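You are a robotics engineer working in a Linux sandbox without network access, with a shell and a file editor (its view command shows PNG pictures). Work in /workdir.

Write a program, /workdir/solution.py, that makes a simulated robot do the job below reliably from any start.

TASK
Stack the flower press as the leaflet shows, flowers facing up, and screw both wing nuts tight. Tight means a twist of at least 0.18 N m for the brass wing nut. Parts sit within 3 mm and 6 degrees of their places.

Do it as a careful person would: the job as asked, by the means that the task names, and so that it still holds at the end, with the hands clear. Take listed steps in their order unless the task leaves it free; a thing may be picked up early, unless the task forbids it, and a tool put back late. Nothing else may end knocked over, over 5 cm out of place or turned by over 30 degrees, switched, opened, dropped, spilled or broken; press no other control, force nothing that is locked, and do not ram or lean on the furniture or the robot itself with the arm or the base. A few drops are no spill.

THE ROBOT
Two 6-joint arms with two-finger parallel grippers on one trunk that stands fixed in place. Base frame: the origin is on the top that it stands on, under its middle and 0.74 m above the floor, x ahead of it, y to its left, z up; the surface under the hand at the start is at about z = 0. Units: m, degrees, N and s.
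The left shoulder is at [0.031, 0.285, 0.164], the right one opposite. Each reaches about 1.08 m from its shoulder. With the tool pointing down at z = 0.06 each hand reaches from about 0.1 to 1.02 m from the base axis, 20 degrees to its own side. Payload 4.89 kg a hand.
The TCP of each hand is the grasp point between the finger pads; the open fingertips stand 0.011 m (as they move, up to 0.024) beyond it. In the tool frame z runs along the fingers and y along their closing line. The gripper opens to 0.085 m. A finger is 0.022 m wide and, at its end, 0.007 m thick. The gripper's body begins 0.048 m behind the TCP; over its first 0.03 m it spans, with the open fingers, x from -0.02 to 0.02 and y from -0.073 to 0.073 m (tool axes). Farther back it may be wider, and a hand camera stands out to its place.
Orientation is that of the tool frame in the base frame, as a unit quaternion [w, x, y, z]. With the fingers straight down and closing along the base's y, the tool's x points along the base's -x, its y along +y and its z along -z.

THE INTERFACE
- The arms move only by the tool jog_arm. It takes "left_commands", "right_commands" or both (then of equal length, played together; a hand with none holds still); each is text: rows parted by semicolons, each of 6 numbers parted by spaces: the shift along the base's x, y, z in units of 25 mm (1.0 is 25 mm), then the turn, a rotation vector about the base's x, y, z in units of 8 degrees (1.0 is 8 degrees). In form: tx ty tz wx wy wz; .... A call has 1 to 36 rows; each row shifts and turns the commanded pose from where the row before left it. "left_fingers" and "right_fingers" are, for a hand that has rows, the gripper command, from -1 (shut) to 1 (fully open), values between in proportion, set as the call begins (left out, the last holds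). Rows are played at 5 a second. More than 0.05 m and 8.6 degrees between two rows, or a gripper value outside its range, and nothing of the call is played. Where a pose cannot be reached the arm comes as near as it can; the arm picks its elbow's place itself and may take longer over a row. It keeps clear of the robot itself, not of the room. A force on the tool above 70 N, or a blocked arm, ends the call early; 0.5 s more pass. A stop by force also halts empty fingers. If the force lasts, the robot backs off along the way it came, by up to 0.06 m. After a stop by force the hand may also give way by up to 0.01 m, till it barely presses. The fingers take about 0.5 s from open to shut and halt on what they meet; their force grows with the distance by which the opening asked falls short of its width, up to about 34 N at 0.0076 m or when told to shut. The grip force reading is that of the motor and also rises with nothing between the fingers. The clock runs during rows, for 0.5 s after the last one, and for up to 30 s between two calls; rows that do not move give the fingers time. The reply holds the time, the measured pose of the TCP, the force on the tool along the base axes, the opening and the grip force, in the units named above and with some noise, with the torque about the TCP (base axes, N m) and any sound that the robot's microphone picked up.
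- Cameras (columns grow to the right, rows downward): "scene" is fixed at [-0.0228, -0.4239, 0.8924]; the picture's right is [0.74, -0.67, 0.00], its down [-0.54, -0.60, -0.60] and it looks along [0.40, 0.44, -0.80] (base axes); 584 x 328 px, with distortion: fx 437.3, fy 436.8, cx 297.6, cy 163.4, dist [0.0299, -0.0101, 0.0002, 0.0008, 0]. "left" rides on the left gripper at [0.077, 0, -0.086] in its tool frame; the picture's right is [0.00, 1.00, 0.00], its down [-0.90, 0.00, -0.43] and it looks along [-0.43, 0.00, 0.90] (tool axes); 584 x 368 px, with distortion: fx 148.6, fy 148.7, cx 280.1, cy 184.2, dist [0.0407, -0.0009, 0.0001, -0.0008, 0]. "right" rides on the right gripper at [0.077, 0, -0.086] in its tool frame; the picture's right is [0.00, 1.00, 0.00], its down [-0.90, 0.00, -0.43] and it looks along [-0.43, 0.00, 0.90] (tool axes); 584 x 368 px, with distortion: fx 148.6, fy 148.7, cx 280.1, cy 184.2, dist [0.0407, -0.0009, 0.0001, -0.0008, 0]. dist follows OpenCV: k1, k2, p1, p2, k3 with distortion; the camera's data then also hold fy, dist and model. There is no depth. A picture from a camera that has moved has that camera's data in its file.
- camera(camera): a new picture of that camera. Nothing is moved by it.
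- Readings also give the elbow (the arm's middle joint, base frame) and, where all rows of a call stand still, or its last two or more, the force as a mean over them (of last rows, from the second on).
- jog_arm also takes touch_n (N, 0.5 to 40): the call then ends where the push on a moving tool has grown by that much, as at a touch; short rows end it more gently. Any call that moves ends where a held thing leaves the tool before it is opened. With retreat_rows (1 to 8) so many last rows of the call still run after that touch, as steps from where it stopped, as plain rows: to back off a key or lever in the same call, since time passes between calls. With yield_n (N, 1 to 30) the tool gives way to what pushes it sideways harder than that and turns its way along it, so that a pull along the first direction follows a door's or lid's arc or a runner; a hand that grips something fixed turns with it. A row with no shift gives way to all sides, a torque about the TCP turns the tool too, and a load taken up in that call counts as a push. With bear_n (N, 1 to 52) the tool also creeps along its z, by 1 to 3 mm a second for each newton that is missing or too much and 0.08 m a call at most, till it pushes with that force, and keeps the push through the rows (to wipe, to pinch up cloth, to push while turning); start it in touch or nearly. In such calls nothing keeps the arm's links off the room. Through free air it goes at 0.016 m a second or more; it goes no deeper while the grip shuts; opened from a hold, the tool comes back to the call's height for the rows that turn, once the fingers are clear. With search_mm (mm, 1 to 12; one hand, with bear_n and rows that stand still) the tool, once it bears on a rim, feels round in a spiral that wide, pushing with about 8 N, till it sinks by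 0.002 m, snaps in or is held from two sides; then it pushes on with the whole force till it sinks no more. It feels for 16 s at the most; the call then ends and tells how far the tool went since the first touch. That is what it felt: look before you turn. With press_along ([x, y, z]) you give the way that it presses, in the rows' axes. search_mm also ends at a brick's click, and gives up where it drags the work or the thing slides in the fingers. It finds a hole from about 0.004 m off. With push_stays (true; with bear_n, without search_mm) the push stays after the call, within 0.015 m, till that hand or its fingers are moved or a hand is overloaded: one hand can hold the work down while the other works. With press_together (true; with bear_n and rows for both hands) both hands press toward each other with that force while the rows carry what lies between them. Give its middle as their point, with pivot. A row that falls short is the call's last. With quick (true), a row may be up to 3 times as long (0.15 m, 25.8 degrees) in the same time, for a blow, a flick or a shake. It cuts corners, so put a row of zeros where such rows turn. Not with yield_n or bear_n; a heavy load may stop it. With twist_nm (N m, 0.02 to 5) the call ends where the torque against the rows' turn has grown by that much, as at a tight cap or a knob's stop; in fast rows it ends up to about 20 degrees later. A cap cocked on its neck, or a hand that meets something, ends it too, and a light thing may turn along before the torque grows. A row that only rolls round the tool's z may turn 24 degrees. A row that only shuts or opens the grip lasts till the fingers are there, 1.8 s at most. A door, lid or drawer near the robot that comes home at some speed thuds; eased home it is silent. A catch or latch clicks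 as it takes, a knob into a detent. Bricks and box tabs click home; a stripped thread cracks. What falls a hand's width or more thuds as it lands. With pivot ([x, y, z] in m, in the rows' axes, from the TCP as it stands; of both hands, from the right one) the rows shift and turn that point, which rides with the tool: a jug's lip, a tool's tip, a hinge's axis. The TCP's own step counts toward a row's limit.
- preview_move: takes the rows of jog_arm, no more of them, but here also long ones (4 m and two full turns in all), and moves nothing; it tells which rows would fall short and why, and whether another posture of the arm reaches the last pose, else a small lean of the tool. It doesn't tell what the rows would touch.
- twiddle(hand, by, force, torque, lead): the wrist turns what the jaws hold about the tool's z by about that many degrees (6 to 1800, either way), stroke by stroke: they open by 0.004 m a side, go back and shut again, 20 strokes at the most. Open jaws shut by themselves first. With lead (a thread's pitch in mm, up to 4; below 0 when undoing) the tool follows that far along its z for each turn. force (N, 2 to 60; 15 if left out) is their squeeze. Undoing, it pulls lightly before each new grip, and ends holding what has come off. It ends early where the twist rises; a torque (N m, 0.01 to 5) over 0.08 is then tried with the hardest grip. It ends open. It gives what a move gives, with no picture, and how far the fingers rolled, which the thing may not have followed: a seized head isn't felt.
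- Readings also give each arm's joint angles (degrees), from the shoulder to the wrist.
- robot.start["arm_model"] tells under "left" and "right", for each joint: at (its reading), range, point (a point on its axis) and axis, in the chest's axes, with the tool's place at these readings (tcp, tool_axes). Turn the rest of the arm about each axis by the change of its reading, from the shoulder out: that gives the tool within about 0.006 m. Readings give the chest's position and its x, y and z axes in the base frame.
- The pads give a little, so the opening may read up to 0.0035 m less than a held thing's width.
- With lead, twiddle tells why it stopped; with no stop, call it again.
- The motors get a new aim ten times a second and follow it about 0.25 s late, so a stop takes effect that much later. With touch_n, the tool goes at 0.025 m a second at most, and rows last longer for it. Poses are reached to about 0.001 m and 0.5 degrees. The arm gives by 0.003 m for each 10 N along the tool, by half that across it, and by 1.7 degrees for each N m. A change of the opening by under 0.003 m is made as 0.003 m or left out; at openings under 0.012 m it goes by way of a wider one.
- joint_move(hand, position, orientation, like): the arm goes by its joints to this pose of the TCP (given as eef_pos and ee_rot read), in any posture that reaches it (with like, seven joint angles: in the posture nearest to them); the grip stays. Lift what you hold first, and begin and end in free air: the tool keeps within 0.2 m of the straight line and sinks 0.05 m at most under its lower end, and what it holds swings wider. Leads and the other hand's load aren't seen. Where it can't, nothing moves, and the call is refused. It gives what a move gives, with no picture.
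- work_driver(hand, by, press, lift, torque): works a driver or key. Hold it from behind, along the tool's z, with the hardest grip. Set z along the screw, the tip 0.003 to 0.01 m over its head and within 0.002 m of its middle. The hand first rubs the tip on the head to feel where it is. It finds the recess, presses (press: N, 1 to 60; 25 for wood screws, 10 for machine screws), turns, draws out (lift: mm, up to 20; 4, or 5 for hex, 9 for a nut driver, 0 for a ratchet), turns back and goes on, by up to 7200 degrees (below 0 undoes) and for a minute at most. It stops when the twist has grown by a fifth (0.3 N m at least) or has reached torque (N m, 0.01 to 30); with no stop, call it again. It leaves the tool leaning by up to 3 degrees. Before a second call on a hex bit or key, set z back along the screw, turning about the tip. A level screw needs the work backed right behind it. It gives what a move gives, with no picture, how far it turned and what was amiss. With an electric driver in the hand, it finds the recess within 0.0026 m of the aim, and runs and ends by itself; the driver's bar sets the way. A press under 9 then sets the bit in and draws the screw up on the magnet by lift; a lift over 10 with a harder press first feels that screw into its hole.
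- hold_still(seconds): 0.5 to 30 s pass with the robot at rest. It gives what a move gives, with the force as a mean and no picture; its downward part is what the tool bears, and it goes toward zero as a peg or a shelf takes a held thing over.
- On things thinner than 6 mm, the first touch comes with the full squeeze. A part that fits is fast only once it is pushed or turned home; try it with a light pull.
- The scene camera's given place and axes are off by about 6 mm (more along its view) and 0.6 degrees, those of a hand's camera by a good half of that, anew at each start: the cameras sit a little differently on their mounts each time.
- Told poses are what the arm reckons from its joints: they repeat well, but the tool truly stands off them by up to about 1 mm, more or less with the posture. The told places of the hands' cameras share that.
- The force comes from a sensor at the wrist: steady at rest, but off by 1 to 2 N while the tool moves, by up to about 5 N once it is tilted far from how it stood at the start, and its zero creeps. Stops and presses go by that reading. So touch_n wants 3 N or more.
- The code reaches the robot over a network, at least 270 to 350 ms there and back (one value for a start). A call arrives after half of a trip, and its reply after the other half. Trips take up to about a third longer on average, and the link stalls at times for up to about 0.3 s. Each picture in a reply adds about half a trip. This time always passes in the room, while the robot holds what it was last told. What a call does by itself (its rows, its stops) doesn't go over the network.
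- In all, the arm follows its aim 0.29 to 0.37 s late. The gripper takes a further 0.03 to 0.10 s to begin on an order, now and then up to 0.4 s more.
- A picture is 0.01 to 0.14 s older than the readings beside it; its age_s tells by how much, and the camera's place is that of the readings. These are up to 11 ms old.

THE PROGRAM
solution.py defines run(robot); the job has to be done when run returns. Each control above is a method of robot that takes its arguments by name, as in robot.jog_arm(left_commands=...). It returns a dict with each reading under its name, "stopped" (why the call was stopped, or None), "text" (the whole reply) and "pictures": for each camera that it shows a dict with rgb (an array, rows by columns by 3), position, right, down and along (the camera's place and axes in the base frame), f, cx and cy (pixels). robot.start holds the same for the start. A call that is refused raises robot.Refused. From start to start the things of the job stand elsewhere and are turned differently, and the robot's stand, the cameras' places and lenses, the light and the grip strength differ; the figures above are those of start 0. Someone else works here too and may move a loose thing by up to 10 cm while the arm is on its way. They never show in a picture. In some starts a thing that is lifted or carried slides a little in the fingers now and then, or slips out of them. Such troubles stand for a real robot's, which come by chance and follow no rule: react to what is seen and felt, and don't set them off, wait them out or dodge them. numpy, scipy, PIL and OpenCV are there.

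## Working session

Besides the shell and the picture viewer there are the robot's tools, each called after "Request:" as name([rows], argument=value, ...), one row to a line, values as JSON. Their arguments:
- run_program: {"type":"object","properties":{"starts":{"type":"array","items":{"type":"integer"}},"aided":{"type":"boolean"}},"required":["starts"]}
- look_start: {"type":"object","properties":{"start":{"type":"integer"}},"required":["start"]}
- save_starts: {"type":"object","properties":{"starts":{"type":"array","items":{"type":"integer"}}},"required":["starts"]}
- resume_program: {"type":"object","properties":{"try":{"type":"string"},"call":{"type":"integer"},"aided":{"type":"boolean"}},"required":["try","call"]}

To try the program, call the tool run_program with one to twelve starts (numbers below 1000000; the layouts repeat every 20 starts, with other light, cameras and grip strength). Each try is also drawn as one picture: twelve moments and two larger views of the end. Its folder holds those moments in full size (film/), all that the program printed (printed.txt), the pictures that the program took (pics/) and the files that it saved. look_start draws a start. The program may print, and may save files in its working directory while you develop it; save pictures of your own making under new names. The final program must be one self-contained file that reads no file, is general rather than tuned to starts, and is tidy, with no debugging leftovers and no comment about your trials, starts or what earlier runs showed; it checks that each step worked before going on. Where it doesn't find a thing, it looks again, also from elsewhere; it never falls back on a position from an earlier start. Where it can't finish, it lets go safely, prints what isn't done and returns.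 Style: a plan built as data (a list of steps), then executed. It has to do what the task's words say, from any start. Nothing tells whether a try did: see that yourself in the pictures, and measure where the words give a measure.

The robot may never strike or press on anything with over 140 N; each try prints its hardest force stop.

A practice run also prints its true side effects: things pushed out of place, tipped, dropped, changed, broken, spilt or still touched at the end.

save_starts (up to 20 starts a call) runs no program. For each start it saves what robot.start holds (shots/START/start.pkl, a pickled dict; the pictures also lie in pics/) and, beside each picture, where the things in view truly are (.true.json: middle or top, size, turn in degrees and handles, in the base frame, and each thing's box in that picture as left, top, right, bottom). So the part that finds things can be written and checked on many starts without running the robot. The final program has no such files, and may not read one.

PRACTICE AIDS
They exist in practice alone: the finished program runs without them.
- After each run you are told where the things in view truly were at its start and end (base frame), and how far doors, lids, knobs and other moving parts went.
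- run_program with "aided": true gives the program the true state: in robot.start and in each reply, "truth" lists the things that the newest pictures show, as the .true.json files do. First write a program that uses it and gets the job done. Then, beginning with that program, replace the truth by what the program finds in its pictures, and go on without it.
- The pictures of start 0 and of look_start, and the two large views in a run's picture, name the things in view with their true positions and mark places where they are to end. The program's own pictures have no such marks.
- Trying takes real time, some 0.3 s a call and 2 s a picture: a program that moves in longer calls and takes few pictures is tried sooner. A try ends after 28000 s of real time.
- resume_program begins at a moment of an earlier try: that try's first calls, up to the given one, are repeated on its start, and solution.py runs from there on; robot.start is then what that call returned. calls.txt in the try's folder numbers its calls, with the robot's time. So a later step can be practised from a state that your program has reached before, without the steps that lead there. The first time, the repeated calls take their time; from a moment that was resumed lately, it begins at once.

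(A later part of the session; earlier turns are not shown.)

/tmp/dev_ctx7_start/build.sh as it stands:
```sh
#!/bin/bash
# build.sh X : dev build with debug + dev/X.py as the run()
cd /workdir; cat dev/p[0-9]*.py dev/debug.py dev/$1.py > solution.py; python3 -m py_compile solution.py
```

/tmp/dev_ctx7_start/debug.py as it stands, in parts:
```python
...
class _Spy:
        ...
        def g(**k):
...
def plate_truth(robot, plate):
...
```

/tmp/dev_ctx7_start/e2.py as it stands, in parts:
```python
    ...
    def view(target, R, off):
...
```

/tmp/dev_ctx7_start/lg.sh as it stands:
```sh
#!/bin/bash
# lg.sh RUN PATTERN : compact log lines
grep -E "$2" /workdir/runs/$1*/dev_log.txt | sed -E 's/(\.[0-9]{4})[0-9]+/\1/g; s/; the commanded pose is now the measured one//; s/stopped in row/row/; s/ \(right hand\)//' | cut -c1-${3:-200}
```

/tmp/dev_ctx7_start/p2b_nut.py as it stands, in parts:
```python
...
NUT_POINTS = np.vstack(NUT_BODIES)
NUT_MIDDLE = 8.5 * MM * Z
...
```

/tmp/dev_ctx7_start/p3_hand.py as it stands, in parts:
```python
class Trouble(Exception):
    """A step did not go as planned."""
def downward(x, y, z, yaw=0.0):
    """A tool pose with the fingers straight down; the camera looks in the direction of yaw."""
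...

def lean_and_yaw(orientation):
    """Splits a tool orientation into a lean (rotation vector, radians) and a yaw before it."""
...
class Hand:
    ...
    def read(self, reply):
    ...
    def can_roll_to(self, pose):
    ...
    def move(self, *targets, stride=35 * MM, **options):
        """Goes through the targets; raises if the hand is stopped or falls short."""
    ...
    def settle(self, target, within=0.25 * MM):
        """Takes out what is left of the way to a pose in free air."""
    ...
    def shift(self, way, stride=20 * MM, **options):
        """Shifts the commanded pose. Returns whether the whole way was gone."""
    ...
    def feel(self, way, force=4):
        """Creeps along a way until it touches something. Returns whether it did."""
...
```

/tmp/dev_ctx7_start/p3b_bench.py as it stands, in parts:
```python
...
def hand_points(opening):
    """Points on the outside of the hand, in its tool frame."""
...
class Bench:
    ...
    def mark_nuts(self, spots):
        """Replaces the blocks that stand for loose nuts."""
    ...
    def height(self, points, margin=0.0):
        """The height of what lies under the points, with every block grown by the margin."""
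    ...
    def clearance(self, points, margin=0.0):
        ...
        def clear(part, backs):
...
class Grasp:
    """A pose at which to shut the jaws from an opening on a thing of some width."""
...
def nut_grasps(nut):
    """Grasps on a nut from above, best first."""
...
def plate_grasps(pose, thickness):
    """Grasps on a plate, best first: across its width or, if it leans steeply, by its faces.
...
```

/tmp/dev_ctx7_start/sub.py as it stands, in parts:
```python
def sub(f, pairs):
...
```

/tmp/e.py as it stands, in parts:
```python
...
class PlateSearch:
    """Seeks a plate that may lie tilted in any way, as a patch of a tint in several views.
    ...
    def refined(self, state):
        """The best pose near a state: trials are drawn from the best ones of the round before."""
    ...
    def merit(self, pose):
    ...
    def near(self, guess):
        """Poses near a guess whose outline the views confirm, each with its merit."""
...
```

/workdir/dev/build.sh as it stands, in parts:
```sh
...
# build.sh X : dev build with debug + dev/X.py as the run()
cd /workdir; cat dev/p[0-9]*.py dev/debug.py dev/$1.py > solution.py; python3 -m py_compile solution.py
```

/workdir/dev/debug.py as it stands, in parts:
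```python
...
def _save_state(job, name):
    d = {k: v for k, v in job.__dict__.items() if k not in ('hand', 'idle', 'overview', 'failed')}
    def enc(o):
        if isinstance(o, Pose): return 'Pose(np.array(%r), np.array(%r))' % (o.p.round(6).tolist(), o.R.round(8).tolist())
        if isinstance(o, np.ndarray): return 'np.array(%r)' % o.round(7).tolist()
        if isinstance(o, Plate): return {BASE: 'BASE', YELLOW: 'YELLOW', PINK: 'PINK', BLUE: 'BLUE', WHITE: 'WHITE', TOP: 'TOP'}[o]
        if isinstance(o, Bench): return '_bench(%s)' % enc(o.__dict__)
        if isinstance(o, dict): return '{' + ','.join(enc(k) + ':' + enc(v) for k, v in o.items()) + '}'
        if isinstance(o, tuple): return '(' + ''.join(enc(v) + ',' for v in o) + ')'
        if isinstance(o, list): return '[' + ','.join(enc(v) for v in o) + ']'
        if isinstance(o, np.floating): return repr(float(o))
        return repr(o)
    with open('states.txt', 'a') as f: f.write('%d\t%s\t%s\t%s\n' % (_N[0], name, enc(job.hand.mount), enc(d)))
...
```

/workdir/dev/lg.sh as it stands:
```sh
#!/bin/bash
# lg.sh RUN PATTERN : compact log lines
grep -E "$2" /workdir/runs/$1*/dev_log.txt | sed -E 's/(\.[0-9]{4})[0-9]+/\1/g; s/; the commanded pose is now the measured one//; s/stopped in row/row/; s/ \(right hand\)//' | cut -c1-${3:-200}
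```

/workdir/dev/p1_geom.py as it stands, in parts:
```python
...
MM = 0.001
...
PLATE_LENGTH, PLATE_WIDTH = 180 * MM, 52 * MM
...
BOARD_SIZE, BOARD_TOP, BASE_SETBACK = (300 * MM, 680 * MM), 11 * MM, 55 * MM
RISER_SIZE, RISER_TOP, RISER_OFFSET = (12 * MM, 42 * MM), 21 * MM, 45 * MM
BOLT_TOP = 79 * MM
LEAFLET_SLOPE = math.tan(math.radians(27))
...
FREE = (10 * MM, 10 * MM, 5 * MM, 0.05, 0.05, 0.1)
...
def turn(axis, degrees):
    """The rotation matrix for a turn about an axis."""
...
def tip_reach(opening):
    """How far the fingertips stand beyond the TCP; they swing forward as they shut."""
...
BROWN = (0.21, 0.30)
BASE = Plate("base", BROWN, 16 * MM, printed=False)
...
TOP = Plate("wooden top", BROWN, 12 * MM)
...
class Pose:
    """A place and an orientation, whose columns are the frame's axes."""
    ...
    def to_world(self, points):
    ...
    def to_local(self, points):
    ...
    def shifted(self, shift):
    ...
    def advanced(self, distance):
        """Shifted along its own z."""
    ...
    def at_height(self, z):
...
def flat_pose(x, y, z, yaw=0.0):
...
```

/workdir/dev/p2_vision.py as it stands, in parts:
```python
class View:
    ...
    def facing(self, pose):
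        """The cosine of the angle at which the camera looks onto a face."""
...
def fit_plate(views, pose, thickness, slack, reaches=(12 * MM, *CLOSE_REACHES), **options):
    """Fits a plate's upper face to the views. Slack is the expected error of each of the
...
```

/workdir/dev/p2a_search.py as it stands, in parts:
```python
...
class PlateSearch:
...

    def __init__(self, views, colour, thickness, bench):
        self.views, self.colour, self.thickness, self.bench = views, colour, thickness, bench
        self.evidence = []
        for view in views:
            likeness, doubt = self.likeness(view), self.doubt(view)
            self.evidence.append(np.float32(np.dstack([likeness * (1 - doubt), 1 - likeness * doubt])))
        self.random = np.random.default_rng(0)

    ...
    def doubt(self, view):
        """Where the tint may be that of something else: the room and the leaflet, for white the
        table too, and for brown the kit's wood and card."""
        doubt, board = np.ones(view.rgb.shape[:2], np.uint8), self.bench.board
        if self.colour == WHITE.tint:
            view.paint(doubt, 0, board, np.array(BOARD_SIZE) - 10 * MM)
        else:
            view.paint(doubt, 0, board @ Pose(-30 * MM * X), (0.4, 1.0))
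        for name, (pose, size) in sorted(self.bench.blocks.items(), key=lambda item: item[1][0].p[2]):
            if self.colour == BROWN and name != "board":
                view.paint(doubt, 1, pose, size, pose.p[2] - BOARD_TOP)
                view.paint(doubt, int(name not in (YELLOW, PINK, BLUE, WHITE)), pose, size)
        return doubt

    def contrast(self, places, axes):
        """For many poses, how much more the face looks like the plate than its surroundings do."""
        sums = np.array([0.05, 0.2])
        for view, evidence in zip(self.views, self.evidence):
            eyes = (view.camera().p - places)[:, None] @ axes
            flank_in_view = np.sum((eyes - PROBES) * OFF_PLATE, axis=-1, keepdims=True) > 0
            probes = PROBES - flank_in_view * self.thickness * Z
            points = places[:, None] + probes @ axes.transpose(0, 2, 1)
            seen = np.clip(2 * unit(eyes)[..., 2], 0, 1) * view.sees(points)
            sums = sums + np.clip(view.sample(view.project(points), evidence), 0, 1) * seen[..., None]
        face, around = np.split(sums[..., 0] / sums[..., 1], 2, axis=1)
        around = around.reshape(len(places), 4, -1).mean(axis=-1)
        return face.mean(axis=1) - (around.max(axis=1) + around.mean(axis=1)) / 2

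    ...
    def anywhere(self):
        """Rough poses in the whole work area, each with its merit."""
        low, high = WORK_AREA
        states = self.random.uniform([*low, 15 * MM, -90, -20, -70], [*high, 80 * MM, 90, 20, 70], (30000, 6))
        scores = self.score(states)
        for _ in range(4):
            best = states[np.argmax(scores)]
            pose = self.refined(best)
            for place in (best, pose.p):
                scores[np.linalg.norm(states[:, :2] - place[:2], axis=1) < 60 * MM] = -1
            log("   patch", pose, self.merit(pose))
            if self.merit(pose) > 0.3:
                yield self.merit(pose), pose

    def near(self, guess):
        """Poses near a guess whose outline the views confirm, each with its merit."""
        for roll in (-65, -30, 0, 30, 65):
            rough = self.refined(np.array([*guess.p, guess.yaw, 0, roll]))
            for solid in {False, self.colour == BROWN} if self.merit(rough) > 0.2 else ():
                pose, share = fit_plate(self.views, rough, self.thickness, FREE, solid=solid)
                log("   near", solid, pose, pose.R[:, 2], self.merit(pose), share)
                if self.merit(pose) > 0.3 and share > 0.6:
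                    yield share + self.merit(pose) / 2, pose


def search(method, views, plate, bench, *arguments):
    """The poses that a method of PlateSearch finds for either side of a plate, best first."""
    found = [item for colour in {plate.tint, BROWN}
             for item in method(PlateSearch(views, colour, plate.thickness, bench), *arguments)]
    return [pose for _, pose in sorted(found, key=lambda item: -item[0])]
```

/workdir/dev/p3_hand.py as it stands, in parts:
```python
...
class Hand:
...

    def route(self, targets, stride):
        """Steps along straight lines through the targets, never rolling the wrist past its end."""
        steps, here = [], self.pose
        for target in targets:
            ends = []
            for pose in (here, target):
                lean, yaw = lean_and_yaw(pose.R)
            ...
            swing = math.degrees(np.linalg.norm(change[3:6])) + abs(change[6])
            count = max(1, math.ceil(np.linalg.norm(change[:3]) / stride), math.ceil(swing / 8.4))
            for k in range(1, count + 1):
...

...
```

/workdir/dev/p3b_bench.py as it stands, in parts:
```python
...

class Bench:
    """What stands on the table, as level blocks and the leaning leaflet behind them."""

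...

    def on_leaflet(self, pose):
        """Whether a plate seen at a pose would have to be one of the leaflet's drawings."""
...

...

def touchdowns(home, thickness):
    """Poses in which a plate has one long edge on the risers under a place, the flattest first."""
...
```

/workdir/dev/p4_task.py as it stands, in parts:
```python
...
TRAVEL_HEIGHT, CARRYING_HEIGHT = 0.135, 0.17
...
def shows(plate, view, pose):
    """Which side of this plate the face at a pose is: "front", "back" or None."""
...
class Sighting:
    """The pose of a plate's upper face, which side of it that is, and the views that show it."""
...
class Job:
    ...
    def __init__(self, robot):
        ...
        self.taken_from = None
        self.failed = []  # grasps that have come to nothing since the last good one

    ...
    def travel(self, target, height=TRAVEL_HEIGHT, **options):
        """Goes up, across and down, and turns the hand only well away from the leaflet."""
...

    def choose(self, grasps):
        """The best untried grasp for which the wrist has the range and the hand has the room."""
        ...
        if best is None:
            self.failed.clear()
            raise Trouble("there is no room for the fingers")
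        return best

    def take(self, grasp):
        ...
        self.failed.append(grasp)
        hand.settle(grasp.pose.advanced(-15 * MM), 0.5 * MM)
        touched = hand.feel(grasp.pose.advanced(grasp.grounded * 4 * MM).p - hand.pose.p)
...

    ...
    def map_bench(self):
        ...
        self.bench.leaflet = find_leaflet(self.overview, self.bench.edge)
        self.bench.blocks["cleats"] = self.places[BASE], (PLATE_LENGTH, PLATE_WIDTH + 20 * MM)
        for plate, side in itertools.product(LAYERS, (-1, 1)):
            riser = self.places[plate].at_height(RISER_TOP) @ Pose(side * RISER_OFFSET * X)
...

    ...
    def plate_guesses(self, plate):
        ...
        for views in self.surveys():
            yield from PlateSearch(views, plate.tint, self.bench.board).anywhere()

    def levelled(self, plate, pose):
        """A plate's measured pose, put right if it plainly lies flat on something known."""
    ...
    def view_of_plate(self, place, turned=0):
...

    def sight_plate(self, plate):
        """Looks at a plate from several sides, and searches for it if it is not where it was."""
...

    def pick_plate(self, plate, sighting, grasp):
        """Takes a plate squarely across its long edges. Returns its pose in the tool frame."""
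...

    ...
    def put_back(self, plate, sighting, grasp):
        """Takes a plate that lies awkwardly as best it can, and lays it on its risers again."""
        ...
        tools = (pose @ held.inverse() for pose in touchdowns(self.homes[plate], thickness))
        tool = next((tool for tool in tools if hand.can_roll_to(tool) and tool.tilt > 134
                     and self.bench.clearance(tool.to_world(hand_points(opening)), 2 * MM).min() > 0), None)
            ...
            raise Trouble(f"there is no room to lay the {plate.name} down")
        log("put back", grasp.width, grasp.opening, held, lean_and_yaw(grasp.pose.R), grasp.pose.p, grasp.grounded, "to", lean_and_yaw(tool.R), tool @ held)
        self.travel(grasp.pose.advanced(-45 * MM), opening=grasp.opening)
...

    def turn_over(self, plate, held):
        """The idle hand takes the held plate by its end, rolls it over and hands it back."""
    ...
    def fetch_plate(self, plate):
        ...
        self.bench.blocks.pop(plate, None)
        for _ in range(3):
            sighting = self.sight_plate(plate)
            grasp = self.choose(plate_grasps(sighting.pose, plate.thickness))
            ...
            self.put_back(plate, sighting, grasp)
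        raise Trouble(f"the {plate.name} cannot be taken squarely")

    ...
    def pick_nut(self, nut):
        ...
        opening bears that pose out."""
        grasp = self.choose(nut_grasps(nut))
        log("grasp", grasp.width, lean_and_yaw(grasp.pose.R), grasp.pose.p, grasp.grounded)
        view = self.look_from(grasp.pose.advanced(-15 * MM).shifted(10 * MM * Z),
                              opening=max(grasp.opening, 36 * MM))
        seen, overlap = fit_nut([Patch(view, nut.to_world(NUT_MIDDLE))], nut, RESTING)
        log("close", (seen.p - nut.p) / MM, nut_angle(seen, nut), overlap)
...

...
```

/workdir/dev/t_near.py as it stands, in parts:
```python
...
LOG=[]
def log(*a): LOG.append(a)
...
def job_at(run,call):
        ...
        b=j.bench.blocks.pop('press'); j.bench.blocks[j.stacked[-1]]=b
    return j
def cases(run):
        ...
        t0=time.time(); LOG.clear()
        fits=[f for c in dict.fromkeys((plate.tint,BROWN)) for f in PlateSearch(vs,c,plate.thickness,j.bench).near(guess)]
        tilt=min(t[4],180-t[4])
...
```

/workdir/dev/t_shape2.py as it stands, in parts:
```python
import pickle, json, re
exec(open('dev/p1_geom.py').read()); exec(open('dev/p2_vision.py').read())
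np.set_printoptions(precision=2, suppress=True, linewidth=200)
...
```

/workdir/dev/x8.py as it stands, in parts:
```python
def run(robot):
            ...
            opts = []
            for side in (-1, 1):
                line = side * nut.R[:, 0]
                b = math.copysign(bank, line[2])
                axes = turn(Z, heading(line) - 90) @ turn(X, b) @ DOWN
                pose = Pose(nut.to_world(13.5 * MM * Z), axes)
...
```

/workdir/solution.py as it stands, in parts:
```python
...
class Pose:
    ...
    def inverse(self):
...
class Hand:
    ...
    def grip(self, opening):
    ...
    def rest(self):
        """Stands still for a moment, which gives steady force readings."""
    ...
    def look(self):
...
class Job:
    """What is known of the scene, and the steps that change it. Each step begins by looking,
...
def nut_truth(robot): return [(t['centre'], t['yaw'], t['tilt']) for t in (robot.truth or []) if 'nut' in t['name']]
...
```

```bash
cd /workdir; cat > /tmp/a.py <<'E'
exec(open('/workdir/dev/t_near.py').read())
run='019_start90'
sys.argv=['a','b','c']
for call,plate,t,vs in cases(run):
    if call<460: continue
    j=job_at(run,call); j.bench.blocks.pop(plate,None)
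    guess=flat_pose(*vs[1].tool.p[:2],0.04 if vs[1].tool.p[2]<0.137 else vs[1].tool.p[2]-0.075,lean_and_yaw(vs[1].tool.R)[1])
    S=PlateSearch(vs,BROWN,plate.thickness,j.bench); LOG.clear()
    f=list(S.near(guess))
    tp=Pose(t[:3],turn(Y,41)@turn(Z,90))@Pose(6*MM*Z)
    print(call,guess.p,'truth merit',S.merit(tp))
    for a in LOG: print('  ',a[1],a[2].p*1000,'%.1f %.1f'%(a[2].yaw,a[2].tilt),a[3],'%.2f %.2f'%(a[4],a[5]))
    for roll in (-65,-30,0,30,65):
        r=S.refined(np.array([*guess.p, guess.yaw, 0, roll])); print('   rough',r.p*1000,r.R[:,2],S.merit(r))
E
python3 /tmp/a.py | head -50
```

```text
472 [ 0.32 -0.03  0.04] truth merit 0.4926141938778401
   False [319.12 -15.88  67.81] 84.9 91.0 [-1.    0.08 -0.02] 0.44 0.54
   True [320.05 -17.12  63.57] 84.7 92.4 [-1.    0.08 -0.04] 0.43 0.55
   False [318.9  -15.67  68.49] 84.9 90.9 [-1.    0.09 -0.02] 0.44 0.53
   True [322.59 -24.43  61.03] 90.1 88.1 [-1.   -0.    0.03] 0.41 0.61
   False [328.69 -16.94  67.44] 83.6 30.0 [0.45 0.21 0.87] 0.23 0.24
   True [332.35 -15.02  63.69] 77.0 27.7 [0.41 0.23 0.89] 0.28 0.21
   False [323.65 -11.08  80.5 ] 89.8 28.2 [ 0.47 -0.    0.88] 0.52 0.63
   True [324.51 -10.79  81.54] 89.8 31.1 [0.52 0.   0.86] 0.61 0.49
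   False [328.51 -16.96  66.46] 83.7 31.5 [0.48 0.21 0.85] 0.25 0.26
   True [331.8  -14.07  62.44] 76.9 26.5 [0.37 0.24 0.9 ] 0.33 0.19
   rough [324.36 -14.95  55.81] [-1.    0.05  0.04] 0.5931453659390961
   rough [323.64 -14.55  56.74] [-1.    0.06  0.03] 0.6129816778900752
   rough [324.46 -11.52  81.05] [ 0.54 -0.03  0.84] 0.6626322237729199
   rough [321.91 -13.18  68.25] [0.45 0.26 0.85] 0.48122204511343153
   rough [322.52 -22.34  72.01] [0.48 0.24 0.84] 0.4038767581620488
481 [ 0.32 -0.03  0.04] truth merit 0.6506992131486186
   False [337.87  -8.69  33.8 ] 90.7 81.4 [-0.99 -0.02  0.15] 0.49 0.44
   True [343.17 -13.42  19.26] 91.4 82.6 [-0.99 -0.03  0.13] 0.25 0.32
   False [327.28  -6.25  58.39] 85.0 83.9 [-0.99  0.11  0.11] 0.39 0.49
   True [326.69 -11.98  54.41] 90.2 88.4 [-1.   -0.    0.03] 0.29 0.60
   False [327.26  -9.3   85.46] 89.8 41.0 [ 0.66 -0.    0.75] 0.70 0.85
   True [327.57  -9.31  85.44] 89.8 41.0 [ 0.66 -0.    0.76] 0.68 0.93
   False [327.26  -9.31  85.45] 89.9 41.0 [ 0.66 -0.    0.75] 0.70 0.85
   True [327.57  -9.31  85.44] 89.8 41.0 [ 0.66 -0.    0.76] 0.68 0.93
   False [327.27  -9.31  85.45] 89.8 41.0 [ 0.66 -0.    0.75] 0.70 0.85
   True [327.57  -9.31  85.44] 89.8 41.0 [ 0.66 -0.    0.76] 0.68 0.93
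   rough [329.04 -17.81  53.07] [-0.98 -0.05  0.21] 0.42382744942354944
   rough [324.8  -28.94  63.74] [-0.98 -0.04  0.17] 0.5154004195831524
   rough [326.45 -11.9   85.27] [ 0.67 -0.02  0.74] 0.7400651406884383
   rough [326.57 -11.64  84.92] [ 0.67 -0.02  0.74] 0.7314281167174377
   rough [326.08 -11.87  85.46] [ 0.66 -0.02  0.75] 0.7284567703366501
499 [ 0.34 -0.02  0.04] truth merit 0.6598859647032376
   False [315.7  -27.38  63.66] 91.3 72.7 [-0.95 -0.03  0.3 ] 0.20 0.29
   True [326.13 -39.18  48.41] 89.9 67.8 [-0.93 -0.    0.38] 0.32 0.46
   False [319.82 -33.05  61.65] 91.5 77.1 [-0.97 -0.05  0.22] 0.32 0.48
   True [326.23 -39.86  47.88] 90.1 68.7 [-0.93 -0.01  0.36] 0.33 0.46
   False [320.   -11.38  68.5 ] 95.3 24.6 [0.33 0.25 0.91] 0.28 0.27
   True [318.3  -11.09  60.64] 91.8 16.3 [0.12 0.25 0.96] 0.26 0.21
   False [327.01  -8.8   85.47] 89.9 41.1 [ 0.66 -0.    0.75] 0.68 0.84
   True [327.37  -8.85  85.53] 89.8 41.6 [ 0.66 -0.    0.75] 0.69 0.93
   False [327.01  -8.8   85.47] 89.9 41.1 [ 0.66 -0.    0.75] 0.68 0.84
   True [327.37  -8.85  85.53] 89.8 41.6 [ 0.66 -0.    0.75] 0.69 0.93
   rough [321.75 -37.9   63.95] [-0.94 -0.09  0.32] 0.4475328318114195
   rough [318.75 -44.11  63.87] [-0.98 -0.09  0.18] 0.4771057522551206
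   rough [320.97 -13.7   59.73] [-0.06  0.39  0.92] 0.4232646569804086
   rough [327.47 -10.1   84.48] [ 0.68 -0.01  0.74] 0.6918344625454153
   rough [326.97  -9.71  84.63] [ 0.66 -0.01  0.75] 0.6869919718460504
517 [ 0.32 -0.02  0.04] truth merit 0.5319932463387357
   False [322.12 -27.72  64.7 ] 89.1 88.9 [-1.    0.02  0.02] 0.40 0.51Traceback (most recent call last):
  File "/tmp/a.py", line 14, in <module>
    r=S.refined(np.array([*guess.p, guess.yaw, 0, roll])); print('   rough',r.p*1000,r.R[:,2],S.merit(r))
                                                           ~~~~~^^^^^^^^^^^^^^^^^^^^^^^^^^^^^^^^^^^^^^^^^
BrokenPipeError: [Errno 32] Broken pipe
```

```bash
cd /workdir; cat > /tmp/e.py <<'E'
exec(open('/workdir/dev/sub.py').read())
sub('p2a_search.py',[
('''    def __init__(self, views, colour, thickness, bench):
        self.views, self.colour, self.thickness, self.bench = views, colour, thickness, bench
''','''    def __init__(self, views, plate, colour, bench):
        self.views, self.plate, self.colour, self.bench = views, plate, colour, bench
'''),
('''name != "board":''','''name not in ("board", self.plate):'''),
("flank_in_view * self.thickness * Z","flank_in_view * self.plate.thickness * Z"),
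("rough, self.thickness, FREE","rough, self.plate.thickness, FREE"),
("            if self.merit(pose) > 0.3:\n                yield self.merit(pose), pose","            if self.merit(pose) > 0.3 and np.all((pose.p > [*low, 0]) & (pose.p < [*high, 0.12])):\n                yield self.merit(pose), pose"),
(("def search(method",None),'''def search(method, views, plate, bench, *arguments):
    """What a method of PlateSearch finds for either side of a plate, best first."""
    found = [item for colour in {plate.tint, BROWN}
             for item in method(PlateSearch(views, plate, colour, bench), *arguments)]
    return sorted((item for item in found if not bench.on_leaflet(item[1])), key=lambda item: -item[0])
'''),
])
sub('p3_hand.py',[
('''    def route(self, targets, stride):''','''    def can_reach(self, *targets):
        """Whether the arm could go through the targets without falling short."""
        rows = self.rows(self.route(targets, stride=0.2, twist=30))
        reply = self.robot.preview_move(**{f"{self.side}_commands": rows})
        log("   preview", reply["text"][:200])
        return "fall short" not in reply["text"]

    def route(self, targets, stride, twist=8.4):'''),
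("math.ceil(swing / 8.4)","math.ceil(swing / twist)"),
])
sub('p3b_bench.py',[
('''    def on_leaflet(self, pose):''','''    def pushes(self, body, yaw, distance):
        """Places behind a body's points from which the shut fingers can push it along their
        closing line, as grasps. Those that lead to a free part of the board come first."""
        options = []
        for angle, aside, side in itertools.product(range(0, 360, 45), (0, -8, 8, -16, 16), (-90, 90)):
            frame = flat_pose(*body.mean(axis=0)[:2], 0, yaw + angle) @ Pose(aside * MM * Y)
            local, way = frame.to_local(body), distance * frame.R[:, 0]
            ahead = local[np.abs(local[:, 1]) < 8 * MM]
            if len(ahead):
                rear = ahead[ahead[:, 0] < ahead[:, 0].min() + 10 * MM, 2]
                start = local[np.abs(local[:, 1]) < 22 * MM, 0].min() - PUSH_GAP
                pose = frame @ downward(start, 0, rear.min() + tip_reach(0), side)
                blocked = min(self.clearance(body + share * way, -MM).min() for share in (0.3, 0.6, 1))
                crowded = np.abs(self.height(body + way, 25 * MM) - BOARD_TOP).mean()
                cost = (crowded - 3 * min(blocked, 0) + 0.3 * abs(aside) * MM) / MM
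                options.append(Grasp(pose, 0, 0, max(np.ptp(rear) - 4 * MM, 0), cost))
        return sorted(options, key=lambda option: option.cost)

    def on_leaflet(self, pose):'''),
('''class Bench:''','''PUSH_GAP = 16 * MM  # between the middle of the shut fingers and what they are about to push


class Bench:'''),
('''def touchdowns(''','''def plate_points(thickness):
    return np.array(list(itertools.product(np.linspace(-0.5, 0.5, 25) * PLATE_LENGTH,
                                           np.linspace(-0.5, 0.5, 9) * PLATE_WIDTH, (0, -thickness))))


def touchdowns('''),
])
sub('p4_task.py',[
(("    def choose(self, grasps):","        hand.settle(grasp.pose.advanced(-15 * MM), 0.5 * MM)"),'''    def within_reach(self, pose):
        """Whether the hand can come down to a pose. A leaning one has to leave the robot room."""
        if not self.hand.can_roll_to(pose):
            return False
        stations = [pose.at_height(CARRYING_HEIGHT), pose]
        return pose.tilt > 170 or self.hand.can_reach(
            *stations, *(station.shifted(-20 * MM * X) for station in reversed(stations)))

    def choose(self, grasps):
        """The best untried grasp for which the hand has the room and the arm the reach, or None."""
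        best = None
        for grasp in grasps:
            if best and grasp.cost >= best.cost:
                break
            fitted = not any(map(grasp.resembles, self.tried)) and self.bench.fitted(grasp)
            if fitted and not (best and best.cost <= fitted.cost) and self.within_reach(fitted.pose):
                best = fitted
        self.tried += [best] if best else []
        return best

    def nudge(self, body, yaw, distance):
        """Pushes a thing that leaves no room for a grasp. Returns the way that it was pushed."""
        hand, push = self.hand, self.choose(self.bench.pushes(body, yaw, distance))
        if push is None:
            self.tried.clear()
            raise Trouble("there is no room for the fingers")
        way = push.pose.R[:, 1] * np.sign(push.pose.to_local(body.mean(axis=0))[1])
        self.travel(push.pose.at_height(TRAVEL_HEIGHT), opening=0)
        hand.move(push.pose.advanced(-25 * MM), touch_n=5)
        if hand.feel(push.pose.advanced(-1.5 * MM).p - hand.pose.p):
            hand.shift(2 * MM * Z)
        start = hand.pose.p
        hand.feel((distance + PUSH_GAP / 2) * way, force=6)
        pushed = hand.pose.p - start - PUSH_GAP / 2 * way
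        log("nudged", push.pose, way, pushed / MM, hand.force)
        hand.move(hand.pose.shifted(-5 * MM * way), hand.pose.shifted(-5 * MM * way).at_height(TRAVEL_HEIGHT))
        return pushed

    def take(self, grasp):
        """Feels the way to a grasp from just behind it, and shuts the jaws."""
        hand = self.hand
'''),
("        self.failed.clear()\n        self.taken_from = hand.pose","        self.tried.clear()\n        self.taken_from = hand.pose"),
("self.failed = []  # grasps that have come to nothing since the last good one","self.tried = []  # the grasps that have been chosen since the last good one"),
('''        self.bench.blocks["cleats"] = self.places[BASE], (PLATE_LENGTH, PLATE_WIDTH + 20 * MM)
''','''        for side in (-1, 1):
            cleats = self.places[BASE] @ Pose(side * (PLATE_WIDTH + CLEAT_DEPTH) / 2 * Y)
            self.bench.blocks["cleats", side] = cleats, (PLATE_LENGTH, CLEAT_DEPTH)
'''),
("            yield from PlateSearch(views, plate.tint, self.bench.board).anywhere()","            yield from (pose for _, pose in search(PlateSearch.anywhere, views, plate, self.bench)[:3])"),
(("    def sight_plate(self, plate):","    def pick_plate("),'''    def sight_near(self, plate, guess):
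        """Looks at a place from several sides. Returns the sighting of a plate there, or None."""
        for enough in (1.05, 0.8):
            views = [self.view_of_plate(guess, turned) for turned in (-70, 0)]
            pose, share = fit_plate(views, guess, plate.thickness, FREE)
            log("sight", plate.name, pose, share)
            if share > 0.85 and pose.tilt < 3 and shows(plate, views[-1], pose) == "front":
                return Sighting(self.levelled(plate, pose), "front", views)
            views.append(self.view_of_plate(guess, 80))
            fits = search(PlateSearch.near, views, plate, self.bench, guess)
            log("sight+", plate.name, fits[:1], plate_truth(self.hand.robot, plate))
            if not fits:
                break
            merit, guess = fits[0]
            side = shows(plate, max(views, key=lambda view: view.facing(guess)), guess)
            if side and merit > enough:
                return Sighting(self.levelled(plate, guess), side, views)
        return None

    def sight_plate(self, plate):
        """Looks for a plate where it was last, and then everywhere."""
        for guess in self.plate_guesses(plate):
            sighting = self.sight_near(plate, guess)
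            if sighting:
                self.places[plate] = sighting.pose
                return sighting
        raise Trouble(f"the {plate.name} is not in sight")

'''),
(("        tool = next((tool for tool in tools","        log(\"put back\""),'''        tool = next((tool for tool in tools if tool.tilt > 134
                     and self.bench.clearance(tool.to_world(hand_points(opening)), 2 * MM).min() > 0
                     and self.within_reach(tool)), None)
        if tool is None:
            return
'''),
(("        for _ in range(3):\n            sighting","        raise Trouble(f\"the {plate.name} cannot be taken"),'''        for _ in range(4):
            sighting = self.sight_plate(plate)
            pose = sighting.pose
            grasp = self.choose(plate_grasps(pose, plate.thickness))
            if grasp is None:
                body = pose.to_world(plate_points(plate.thickness))
                self.places[plate] = pose.shifted(self.nudge(body, pose.yaw, 50 * MM))
            elif grasp.square:
                held = self.pick_plate(plate, sighting, grasp)
                if sighting.side == "back":
                    self.turn_over(plate, held)
                return held
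            else:
                self.put_back(plate, sighting, grasp)
'''),
('''        grasp = self.choose(nut_grasps(nut))
''','''        grasp = self.choose(nut_grasps(nut))
        if grasp is None:
            self.loose_nut += self.nudge(nut.to_world(NUT_POINTS), self.bench.board.yaw, 30 * MM)
            raise Trouble("the nut had to be pushed clear")
'''),
])
sub('p1_geom.py',[("BOLT_TOP = 79 * MM","CLEAT_DEPTH, BOLT_TOP = 10 * MM, 79 * MM")])
sub('debug.py',[("'overview', 'failed')","'overview', 'tried')")])
s=open('/workdir/dev/t_near.py').read()
s=s.replace("PlateSearch(vs,c,plate.thickness,j.bench)","PlateSearch(vs,plate,c,j.bench)").replace("""    return j""","""    if 'cleats' in j.bench.blocks:
        del j.bench.blocks['cleats']
        for side in (-1,1): j.bench.blocks['cleats',side]=j.places[BASE] @ Pose(side * (PLATE_WIDTH + CLEAT_DEPTH) / 2 * Y),(PLATE_LENGTH, CLEAT_DEPTH)
    j.hand.can_reach=lambda *a: True
    return j""")
open('/workdir/dev/t_near.py','w').write(s)
s=open('/workdir/dev/t_any.py').read().replace("PlateSearch(vs,c,plate.thickness,j.bench)","PlateSearch(vs,plate,c,j.bench)")
open('/workdir/dev/t_any.py','w').write(s)
E
python3 /tmp/e.py; grep -n "failed" dev/p*.py; cat dev/p2b_nut.py | head -60; cat dev/t_mc.py
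```

```text
def nut_bodies():
    """The wing nut as three convex bodies: x runs along its wings, z up from its seat."""
    boss = [[*(BOSS_RADIUS * turn(Z, angle)[:2, 0]), z]
            for angle in range(0, 360, 20) for z in (0, BOSS_HEIGHT)]
    wings = [[[side * x, y * WING_THICKNESS / 2, z] for x, z in WING_OUTLINE for y in (-1, 1)]
             for side in (-1, 1)]
    return [np.array(body) for body in (boss, *wings)]


NUT_BODIES = nut_bodies()
NUT_POINTS = np.vstack(NUT_BODIES)
NUT_MIDDLE = 8.5 * MM * Z


def brassiness(rgb):
    """About 0.2 on brass and 0 on wood and on anything grey."""
    red, green, blue = np.moveaxis(rgb, -1, 0)
    return (2 * green - red - blue) / (rgb.mean(axis=-1) + 15)


class Patch:
    """What a view shows of the surroundings of a point, in cells of a millimetre."""

    HALF = 32

    def __init__(self, view, centre):
        self.eye = view.camera().p
        self.depth = np.linalg.norm(centre - self.eye)
        along = unit(centre - self.eye)
        right = unit(np.cross(view.camera().R[:, 1], along))
        self.axes = np.column_stack([right, np.cross(along, right), along])
        steps = np.arange(-self.HALF, self.HALF + 1.0)
        self.cells = np.stack(np.meshgrid(steps, steps), -1)
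        self.points = centre + MM * self.cells @ self.axes[:, :2].T
        self.seen = view.sees(self.points)
        brass = brassiness(view.sample(view.project(self.points), view.balanced())) * self.seen
        full = max(np.sort(brass, axis=None)[-150], 0.12)
        self.brass = np.clip((brass / full - 0.25) / 0.6, 0, 1)

    def project(self, points):
        local = (points - self.eye) @ self.axes
        return local[..., :2] / local[..., 2:] * self.depth / MM

    def blob_ray(self):
        """The direction to the middle of the nearest sizeable brass blob, or None."""
        mask = cv2.morphologyEx(np.uint8(self.brass > 0.5), cv2.MORPH_CLOSE, np.ones((3, 3)))
        _, _, stats, middles = cv2.connectedComponentsWithStats(mask)
        blobs = [middle - self.HALF for middle, area in zip(middles[1:], stats[1:, 4]) if area > 90]
        if not blobs:
            return None
        nearest = min(blobs, key=np.linalg.norm)
        return unit(self.axes @ [*(nearest * MM), self.depth])

    def hulls(self, pose):
        return [cv2.convexHull(np.float32(self.project(pose.to_world(body))))[:, 0]
                for body in NUT_BODIES]

    def overlap(self, pose):
exec(open('/workdir/dev/t_gap.py').read().split("if __name__")[0])
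import collections
mode=sys.argv[1]; rng=np.random.default_rng(1)
j=load_job('014_start41','second wing',0); j.failed=[]; j.bench.mark_nuts([])
j.bench.leaflet=j.bench.edge@Pose(33.5*MM*X)
res=collections.defaultdict(list); n=0
while n<int(sys.argv[2]):
    kind=rng.choice(['up','side','side','side','tips']); yaw=rng.uniform(0,360)
    R=turn(Z,yaw)@{'up':np.eye(3),'side':turn(X,90)@turn(Z,rng.choice([-20,20])),'tips':turn(X,120)}[kind]
    if mode=='gap': p=j.bench.edge.to_world([rng.uniform(0.005,0.03),rng.uniform(-.15,.15),0]); z0=0
    elif mode=='board': p=j.bench.board.to_world([rng.uniform(-0.145,0.145),rng.uniform(-.3,.3),0]); z0=BOARD_TOP
    elif mode=='near': p=j.bench.board.to_world([rng.uniform(-0.11,0.0),rng.uniform(-.12,.12),0]); z0=BOARD_TOP
    elif mode=='top': p=j.places[BASE].to_world([rng.uniform(-0.085,0.085),rng.uniform(-.02,.02),0]); z0=j.stack_top
    nut=Pose(p,R)@Pose(-NUT_MIDDLE); nut=nut.shifted((z0-nut.to_world(NUT_POINTS)[:,2].min())*Z)
    if j.bench.clearance(nut.to_world(NUT_POINTS)).min()<-1e-4: continue
    n+=1; t=time.time()
    try: g=j.choose(nut_grasps(nut)); d=desc(g,nut); ok=1
    except Trouble: d='NONE'; ok=0
    res[kind].append(ok)
    if not ok or len(sys.argv)>3: print(kind,'span %.0f axis %.0f'%(wrap(nut.yaw,180),heading(nut.R[:,2])),(j.bench.edge if mode=='gap' else j.bench.board).to_local(p)[:2]*1e3,d,round(time.time()-t,1),flush=True)
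print({k:(sum(v),len(v)) for k,v in res.items()})
```

```bash
cd /workdir; cat > dev/t_push.py <<'E'
exec(open('/workdir/dev/t_near.py').read())
rng=np.random.default_rng(int(sys.argv[2]))
def push_of(j,body,yaw,d):
    j.tried=[]; g=j.choose(j.bench.pushes(body,yaw,d))
    if g is None: return None,None
    return g,d*g.pose.R[:,1]*np.sign(g.pose.to_local(body.mean(axis=0))[1])
if sys.argv[1]=='plate':
    j=job_at('019_start84',580); j.bench.blocks.pop(TOP,None); b=j.places[BASE]
    for name,plate,pose in [('84',TOP,Pose(np.array([0.3365,0.0899,0.0298]),turn(Y,-15)@turn(Z,90)))]+[('flat %d %d'%(dx,dy),TOP,flat_pose(b.p[0]+dx*MM,b.p[1]+dy*MM,BOARD_TOP+0.012,90)) for dx in (-64,-75,64) for dy in (0,10,30)]+[('on cleat',TOP,Pose(b.p*[1,1,0]+[-0.058,0,0.031],turn(Y,-18)@turn(Z,90)))]:
        j.tried=[]; t=time.time(); g=j.choose(plate_grasps(pose,plate.thickness))
        if g: print(name,'grasp',g.width,g.square,pose.to_local(g.pose.p)*1000,lean_and_yaw(g.pose.R)); continue
        body=pose.to_world(plate_points(plate.thickness)); g,way=push_of(j,body,pose.yaw,50*MM)
        if g is None: print(name,'NO PUSH'); continue
        j.tried=[]; g2=j.choose(plate_grasps(pose.shifted(way),plate.thickness))
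        print(name,'push',pose.to_local(g.pose.p)*1000,way*1000,'cost %.1f'%g.cost,'then',g2 and pose.shifted(way).to_local(g2.pose.p)*1000,'%.1fs'%(time.time()-t))
else:
    j=job_at('016_start48',600); j.bench.mark_nuts([]); print(j.stacked[-1].name,list(j.bench.blocks)[-4:]); n=0; res=[0,0,0]
    while n<int(sys.argv[3]):
        kind=rng.choice(['up','side','side','side','tips']); yaw=rng.uniform(0,360)
        R=turn(Z,yaw)@{'up':np.eye(3),'side':turn(X,90)@turn(Z,rng.choice([-20,20])),'tips':turn(X,120)}[kind]
        p=j.bench.board.to_world([rng.uniform(-0.11,0.0),rng.uniform(-.12,.12),0])
        nut=Pose(p,R)@Pose(-NUT_MIDDLE); nut=nut.shifted((BOARD_TOP-nut.to_world(NUT_POINTS)[:,2].min())*Z)
        if j.bench.clearance(nut.to_world(NUT_POINTS)).min()<-1e-4: continue
        n+=1; j.tried=[]; t=time.time()
        if j.choose(nut_grasps(nut)): res[0]+=1; continue
        body=nut.to_world(NUT_POINTS); g,way=push_of(j,body,j.bench.board.yaw,30*MM)
        loc=j.places[BASE].to_local(p)[:2]*1000
        if g is None: print(kind,loc,'NO PUSH'); res[2]+=1; continue
        j.tried=[]; g2=j.choose(nut_grasps(nut.shifted(way))); res[1]+=1
        print(kind,loc,'push',way@j.places[BASE].R*1000,'cost %.1f'%g.cost,'then',g2 and round(g2.cost,1),'%.1fs'%(time.time()-t),flush=True)
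    print(res)
E
python3 dev/t_push.py plate 0 & timeout 500 python3 dev/t_push.py nut 1 60; wait
```

```text
84 push [-106.     -4.34   10.19] [ 0. 50.  0.] cost 10.2 then [76.   -0.   10.22] 0.2s
flat -64 0 push [-106.      0.     12.24] [ 0. 50.  0.] cost 12.8 then [76.    0.   10.22] 0.2s
flat -64 10 push [-106.      0.     12.24] [ 0. 50.  0.] cost 12.1 then [60.    0.   10.22] 0.2s
flat -64 30 grasp 0.05200000000000001 False [80.17 -0.   11.46] (array([-0.35,  0.  ,  0.  ]), 89.99999999999999)
flat -75 0 push [-106.     -0.     12.24] [ 0. 50.  0.] cost 6.0 then [76.    0.   10.22] 0.2s
flat -75 10 push [-106.     -0.     12.24] [ 0. 50.  0.] cost 5.7 then [60.    0.   10.22] 0.2s
flat -75 30 grasp 0.05200000000000001 False [80.17 -0.   11.46] (array([-0.35,  0.  ,  0.  ]), 89.99999999999999)
flat 64 0 push [106.     0.    12.24] [  0. -50.   0.] cost 45.5 then [-76.     0.    10.22] 0.2s
flat 64 10 push [-106.      0.     12.24] [ 0. 50.  0.] cost 46.3 then [60.   -0.   10.22] 0.2s
flat 64 30 grasp 0.051999999999999984 False [80.17 -0.   11.46] (array([-0.35,  0.  ,  0.  ]), 89.99999999999999)
on cleat push [-106.     -5.11    9.71] [ 0. 50.  0.] cost 19.0 then [60.    0.   10.62] 0.2s
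wooden top [('wings', 0), Plate(name='wooden top', tint=(0.21, 0.3), thickness=0.012, printed=True), ('cleats', -1), ('cleats', 1)]
side [-105.04    4.47] push [ 0. 30.  0.] cost 76.7 then 10.4 4.8s
[59, 1, 0]
```

```bash
cd /workdir; cat > dev/x10.py <<'E'

_hover = Job.hover_plate; _drops = {}; _rng = []
def _r(self):
    if not _rng: _rng.append(np.random.default_rng(int(abs(self.hand.mount[0]) * 1e9)))
    return _rng[0]
def _hover2(self, plate, held, seat):
    rng = _r(self)
    if plate not in _drops: _drops[plate] = int(rng.random() < 0.7)
    if _drops[plate]:
        _drops[plate] -= 1
        home = self.homes[plate].p
        f = rng.uniform(0.55, 0.98)
        pose = seat.at_height(BOLT_TOP + plate.thickness + 20 * MM)
        pose = pose.shifted((home - seat.p) * [1, 1, 0] * (1 - f)) @ held.inverse()
        self.travel(pose, height=pose.p[2])
        self.taken_from = None
        self.hand.grip(62 * MM); self.hand.rest(); self.hand.look()
        log("DROP", plate.name, f, plate_truth(self.hand.robot, plate), self.places[BASE].p)
        raise Trouble("test drop")
    return _hover(self, plate, held, seat)
Job.hover_plate = _hover2
_set_down = Job.set_down
def _set_down2(self, held, axes, place):
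    rng, key = _r(self), len(self.turned)
    if key not in _drops: _drops[key] = int(rng.random() < 0.7)
    if _drops[key]:
        _drops[key] -= 1
        f = rng.uniform(0.2, 1.0)
        p = self.hand.pose.p * (1 - f) + place * f
        self.travel(downward(*p[:2], 0.15, lean_and_yaw(axes)[1]))
        self.taken_from = None
        self.hand.grip(62 * MM); self.hand.rest(); self.hand.hold = self.hand.robot.hold_still(seconds=2); self.hand.look()
        log("DROP nut", f, nut_truth(self.hand.robot), self.places[BASE].p)
        raise Trouble("test drop")
    return _set_down(self, held, axes, place)
Job.set_down = _set_down2
E
dev/build.sh full; cat dev/x10.py >> solution.py; python3 -m py_compile solution.py; sed -i 's/j.failed=\[\]/j.tried=[]/' dev/t_mc.py dev/t_gap.py; timeout 500 python3 dev/t_first.py 2>&1 | tail -5; cat dev/t_first.py
```

```text
exec(open('/workdir/dev/off.py').read())
class R0: start=pickle.load(open('/workdir/shots/0/start.pkl','rb'))
L=[]
def log(*a): L.append(a)
for run in sys.argv[1:]:
    V=load_views(run)[:3]
    for v in V: v.mount=np.zeros(6)
    j=Job(R0); chart=Map(V,RISER_TOP+8*MM); out=[]
    for plate in (BASE,*LAYERS):
        h=(BOARD_TOP if plate is BASE else RISER_TOP)+plate.thickness; L.clear()
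        seen=j.plates_seen(V,chart,plate,h)
        if plate is BASE and seen: j.bench=Bench(seen[0])
        k=next((i for i,a in enumerate(L) if 'cand' in a[0] and seen and a[2] is seen[0]),None)
        out.append('%s n%d '%(plate.name[:4],len(seen))+('sh%.2f pr%.2f d%.2f'%(L[k][3],L[k+1][1],tint_distance(L[k+2][2],plate.tint)) if seen else 'MISSING'))
    print(run[-7:],' | '.join(out))
```

```bash
cd /workdir; R=$(ls runs | grep -E '^01[469]_'); A=$(echo "$R" | head -18); B=$(echo "$R" | tail -18); (python3 dev/t_first.py $A > /tmp/f1.txt & python3 dev/t_first.py $B > /tmp/f2.txt; wait); cat /tmp/f1.txt /tmp/f2.txt | awk -F'|' '{print $1 "|" $6}'; grep -c MISSING /tmp/f?.txt
```

```text
start40 base n1 sh0.65 pr0.00 d0.10 | wood n1 sh1.00 pr0.24 d0.02
start41 base n1 sh0.77 pr0.00 d0.07 | wood n1 sh1.00 pr0.24 d0.02
start42 base n1 sh0.91 pr0.00 d0.03 | wood n1 sh0.90 pr0.34 d0.02
start43 base n1 sh0.76 pr0.00 d0.08 | wood n1 sh1.00 pr0.24 d0.03
start46 base n1 sh0.72 pr0.00 d0.11 | wood n1 sh1.00 pr0.27 d0.03
start48 base n1 sh0.76 pr0.00 d0.08 | wood n1 sh1.00 pr0.26 d0.02
start50 base n1 sh0.93 pr0.00 d0.06 | wood n1 sh1.00 pr0.27 d0.03
start51 base n1 sh0.82 pr0.00 d0.06 | wood n1 sh1.00 pr0.27 d0.04
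start53 base n1 sh0.74 pr0.00 d0.08 | wood n1 sh1.00 pr0.23 d0.04
start55 base n1 sh0.90 pr0.00 d0.09 | wood n1 sh1.00 pr0.26 d0.04
start57 base n1 sh0.88 pr0.00 d0.05 | wood n1 sh0.98 pr0.34 d0.03
start58 base n1 sh0.71 pr0.00 d0.08 | wood n1 sh1.00 pr0.23 d0.02
start41 base n1 sh0.72 pr0.00 d0.07 | wood n1 sh1.00 pr0.22 d0.02
start42 base n1 sh0.91 pr0.00 d0.03 | wood n1 sh0.92 pr0.33 d0.02
start46 base n1 sh0.79 pr0.00 d0.10 | wood n1 sh1.00 pr0.26 d0.04
start48 base n1 sh0.81 pr0.00 d0.08 | wood n1 sh1.00 pr0.27 d0.02
start50 base n1 sh0.95 pr0.00 d0.05 | wood n1 sh0.98 pr0.28 d0.03
start55 base n1 sh0.93 pr0.00 d0.09 | wood n1 sh1.00 pr0.28 d0.03
start61 base n1 sh0.78 pr0.00 d0.07 | wood n1 sh1.00 pr0.25 d0.03
start62 base n1 sh0.85 pr0.00 d0.03 | wood n1 sh1.00 pr0.28 d0.01
start65 base n1 sh0.77 pr0.00 d0.07 | wood n1 sh1.00 pr0.23 d0.04
start66 base n1 sh0.70 pr0.00 d0.11 | wood n1 sh1.00 pr0.24 d0.05
start68 base n1 sh0.77 pr0.00 d0.08 | wood n1 sh1.00 pr0.22 d0.03
start72 base n1 sh0.83 pr0.00 d0.05 | wood n1 sh1.00 pr0.28 d0.04
start80 base n1 sh0.72 pr0.00 d0.08 | wood n1 sh1.00 pr0.22 d0.03
start81 base n1 sh0.76 pr0.00 d0.07 | wood n1 sh1.00 pr0.22 d0.04
start82 base n1 sh0.87 pr0.00 d0.04 | wood n1 sh1.00 pr0.31 d0.01
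start83 base n1 sh0.72 pr0.00 d0.06 | wood n1 sh1.00 pr0.34 d0.03
start84 base n1 sh0.86 pr0.00 d0.08 | wood n1 sh1.00 pr0.27 d0.03
start85 base n1 sh0.75 pr0.00 d0.07 | wood n1 sh1.00 pr0.24 d0.01
start86 base n1 sh0.79 pr0.00 d0.07 | wood n1 sh1.00 pr0.25 d0.01
start87 base n1 sh0.76 pr0.00 d0.07 | wood n1 sh1.00 pr0.26 d0.03
start89 base n1 sh0.78 pr0.00 d0.07 | wood n1 sh1.00 pr0.25 d0.03
start90 base n1 sh0.86 pr0.00 d0.02 | wood n1 sh1.00 pr0.25 d0.02
start91 base n1 sh0.72 pr0.00 d0.09 | wood n1 sh1.00 pr0.25 d0.03
start92 base n1 sh0.91 pr0.00 d0.04 | wood n1 sh1.00 pr0.40 d0.04
/tmp/f1.txt:0
/tmp/f2.txt:1
```

```bash
cd /workdir; grep MISSING /tmp/f2.txt; cat /tmp/f1.txt /tmp/f2.txt | awk -F'|' '{print $2 "|" $3 "|" $4 "|" $5}' | sort | sed -n '1,4p;34,36p'; dev/lg.sh 019_start83 'candidate|STEP' | head -24
```

```text
start92 base n1 sh0.91 pr0.00 d0.04 | yell n1 sh1.00 pr0.24 d0.03 | pink n1 sh1.00 pr0.28 d0.03 | blue n1 sh1.00 pr0.25 d0.05 | whit n0 MISSING | wood n1 sh1.00 pr0.40 d0.04
 yell n1 sh1.00 pr0.23 d0.01 | pink n1 sh1.00 pr0.27 d0.05 | blue n1 sh1.00 pr0.21 d0.00 | whit n1 sh1.00 pr0.00 d0.00 
 yell n1 sh1.00 pr0.23 d0.03 | pink n1 sh1.00 pr0.26 d0.03 | blue n1 sh1.00 pr0.22 d0.01 | whit n1 sh1.00 pr0.00 d0.00 
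 yell n1 sh1.00 pr0.23 d0.07 | pink n1 sh1.00 pr0.26 d0.04 | blue n1 sh1.00 pr0.23 d0.04 | whit n1 sh1.00 pr0.00 d0.05 
 yell n1 sh1.00 pr0.24 d0.01 | pink n1 sh1.00 pr0.25 d0.05 | blue n1 sh1.00 pr0.21 d0.01 | whit n1 sh1.00 pr0.00 d0.00 
 yell n1 sh1.00 pr0.25 d0.06 | pink n1 sh1.00 pr0.27 d0.04 | blue n1 sh1.00 pr0.27 d0.04 | whit n1 sh1.00 pr0.00 d0.05 
 yell n1 sh1.00 pr0.25 d0.06 | pink n1 sh1.00 pr0.28 d0.04 | blue n1 sh1.00 pr0.27 d0.04 | whit n1 sh1.00 pr0.00 d0.05 
 yell n1 sh1.00 pr0.25 d0.07 | pink n1 sh1.00 pr0.27 d0.04 | blue n1 sh1.00 pr0.24 d0.05 | whit n1 sh1.00 pr0.00 d0.05 
#0 STEP make room 0
#3 STEP find the parts 7.2
#13   candidate base P([0.3673 0.0883 0.0340] yaw 90.0 tilt 0.0) 1
#13   candidate base P([0.2627 0.0882 0.0266] yaw 90.1 tilt 0.0) 0.7162
#13   candidate base P([0.3121 0.1630 0.0057] yaw 1.6 tilt 0.0) 0.5667
#13   candidate yellow pad P([0.2178 -0.1420 0.0311] yaw 90.1 tilt 0.0) 1
#13   candidate pink pad P([0.3022 0.3179 0.0307] yaw 90.0 tilt 0.0) 1
#13   candidate blue pad P([0.3027 -0.1420 0.0303] yaw 90.1 tilt 0.0) 1
#13   candidate white pad P([0.2174 0.3178 0.0317] yaw 90.0 tilt 0.0) 1
#13   candidate white pad P([0.4318 0.0147 0.0539] yaw 125.8 tilt 0.0) 0.36
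#13   candidate white pad P([0.2981 -0.0190 0.0369] yaw 59.3 tilt 0.0) 0.1522
#13   candidate wooden top P([0.3673 0.0883 0.0341] yaw 90.0 tilt 0.0) 1
#13   candidate wooden top P([0.2627 0.0881 0.0267] yaw 90.1 tilt 0.0) 0.7162
#13   candidate wooden top P([0.3121 0.1630 0.0057] yaw 1.6 tilt 0.0) 0.5667
#13 STEP calibrate the hand's camera 20.8
#35 STEP measure the bolts and the leaflet 61.6
#48 STEP stack the yellow pad 95.5
#69 STEP stack the yellow pad 130.6
#102 STEP stack the pink pad 180.4
#129 STEP stack the pink pad 219.9
#169 STEP stack the pink pad 301.4
#209 STEP stack the pink pad 384.6
#249 STEP stack the pink pad 467.3
#289 STEP stack the pink pad 553.4
```

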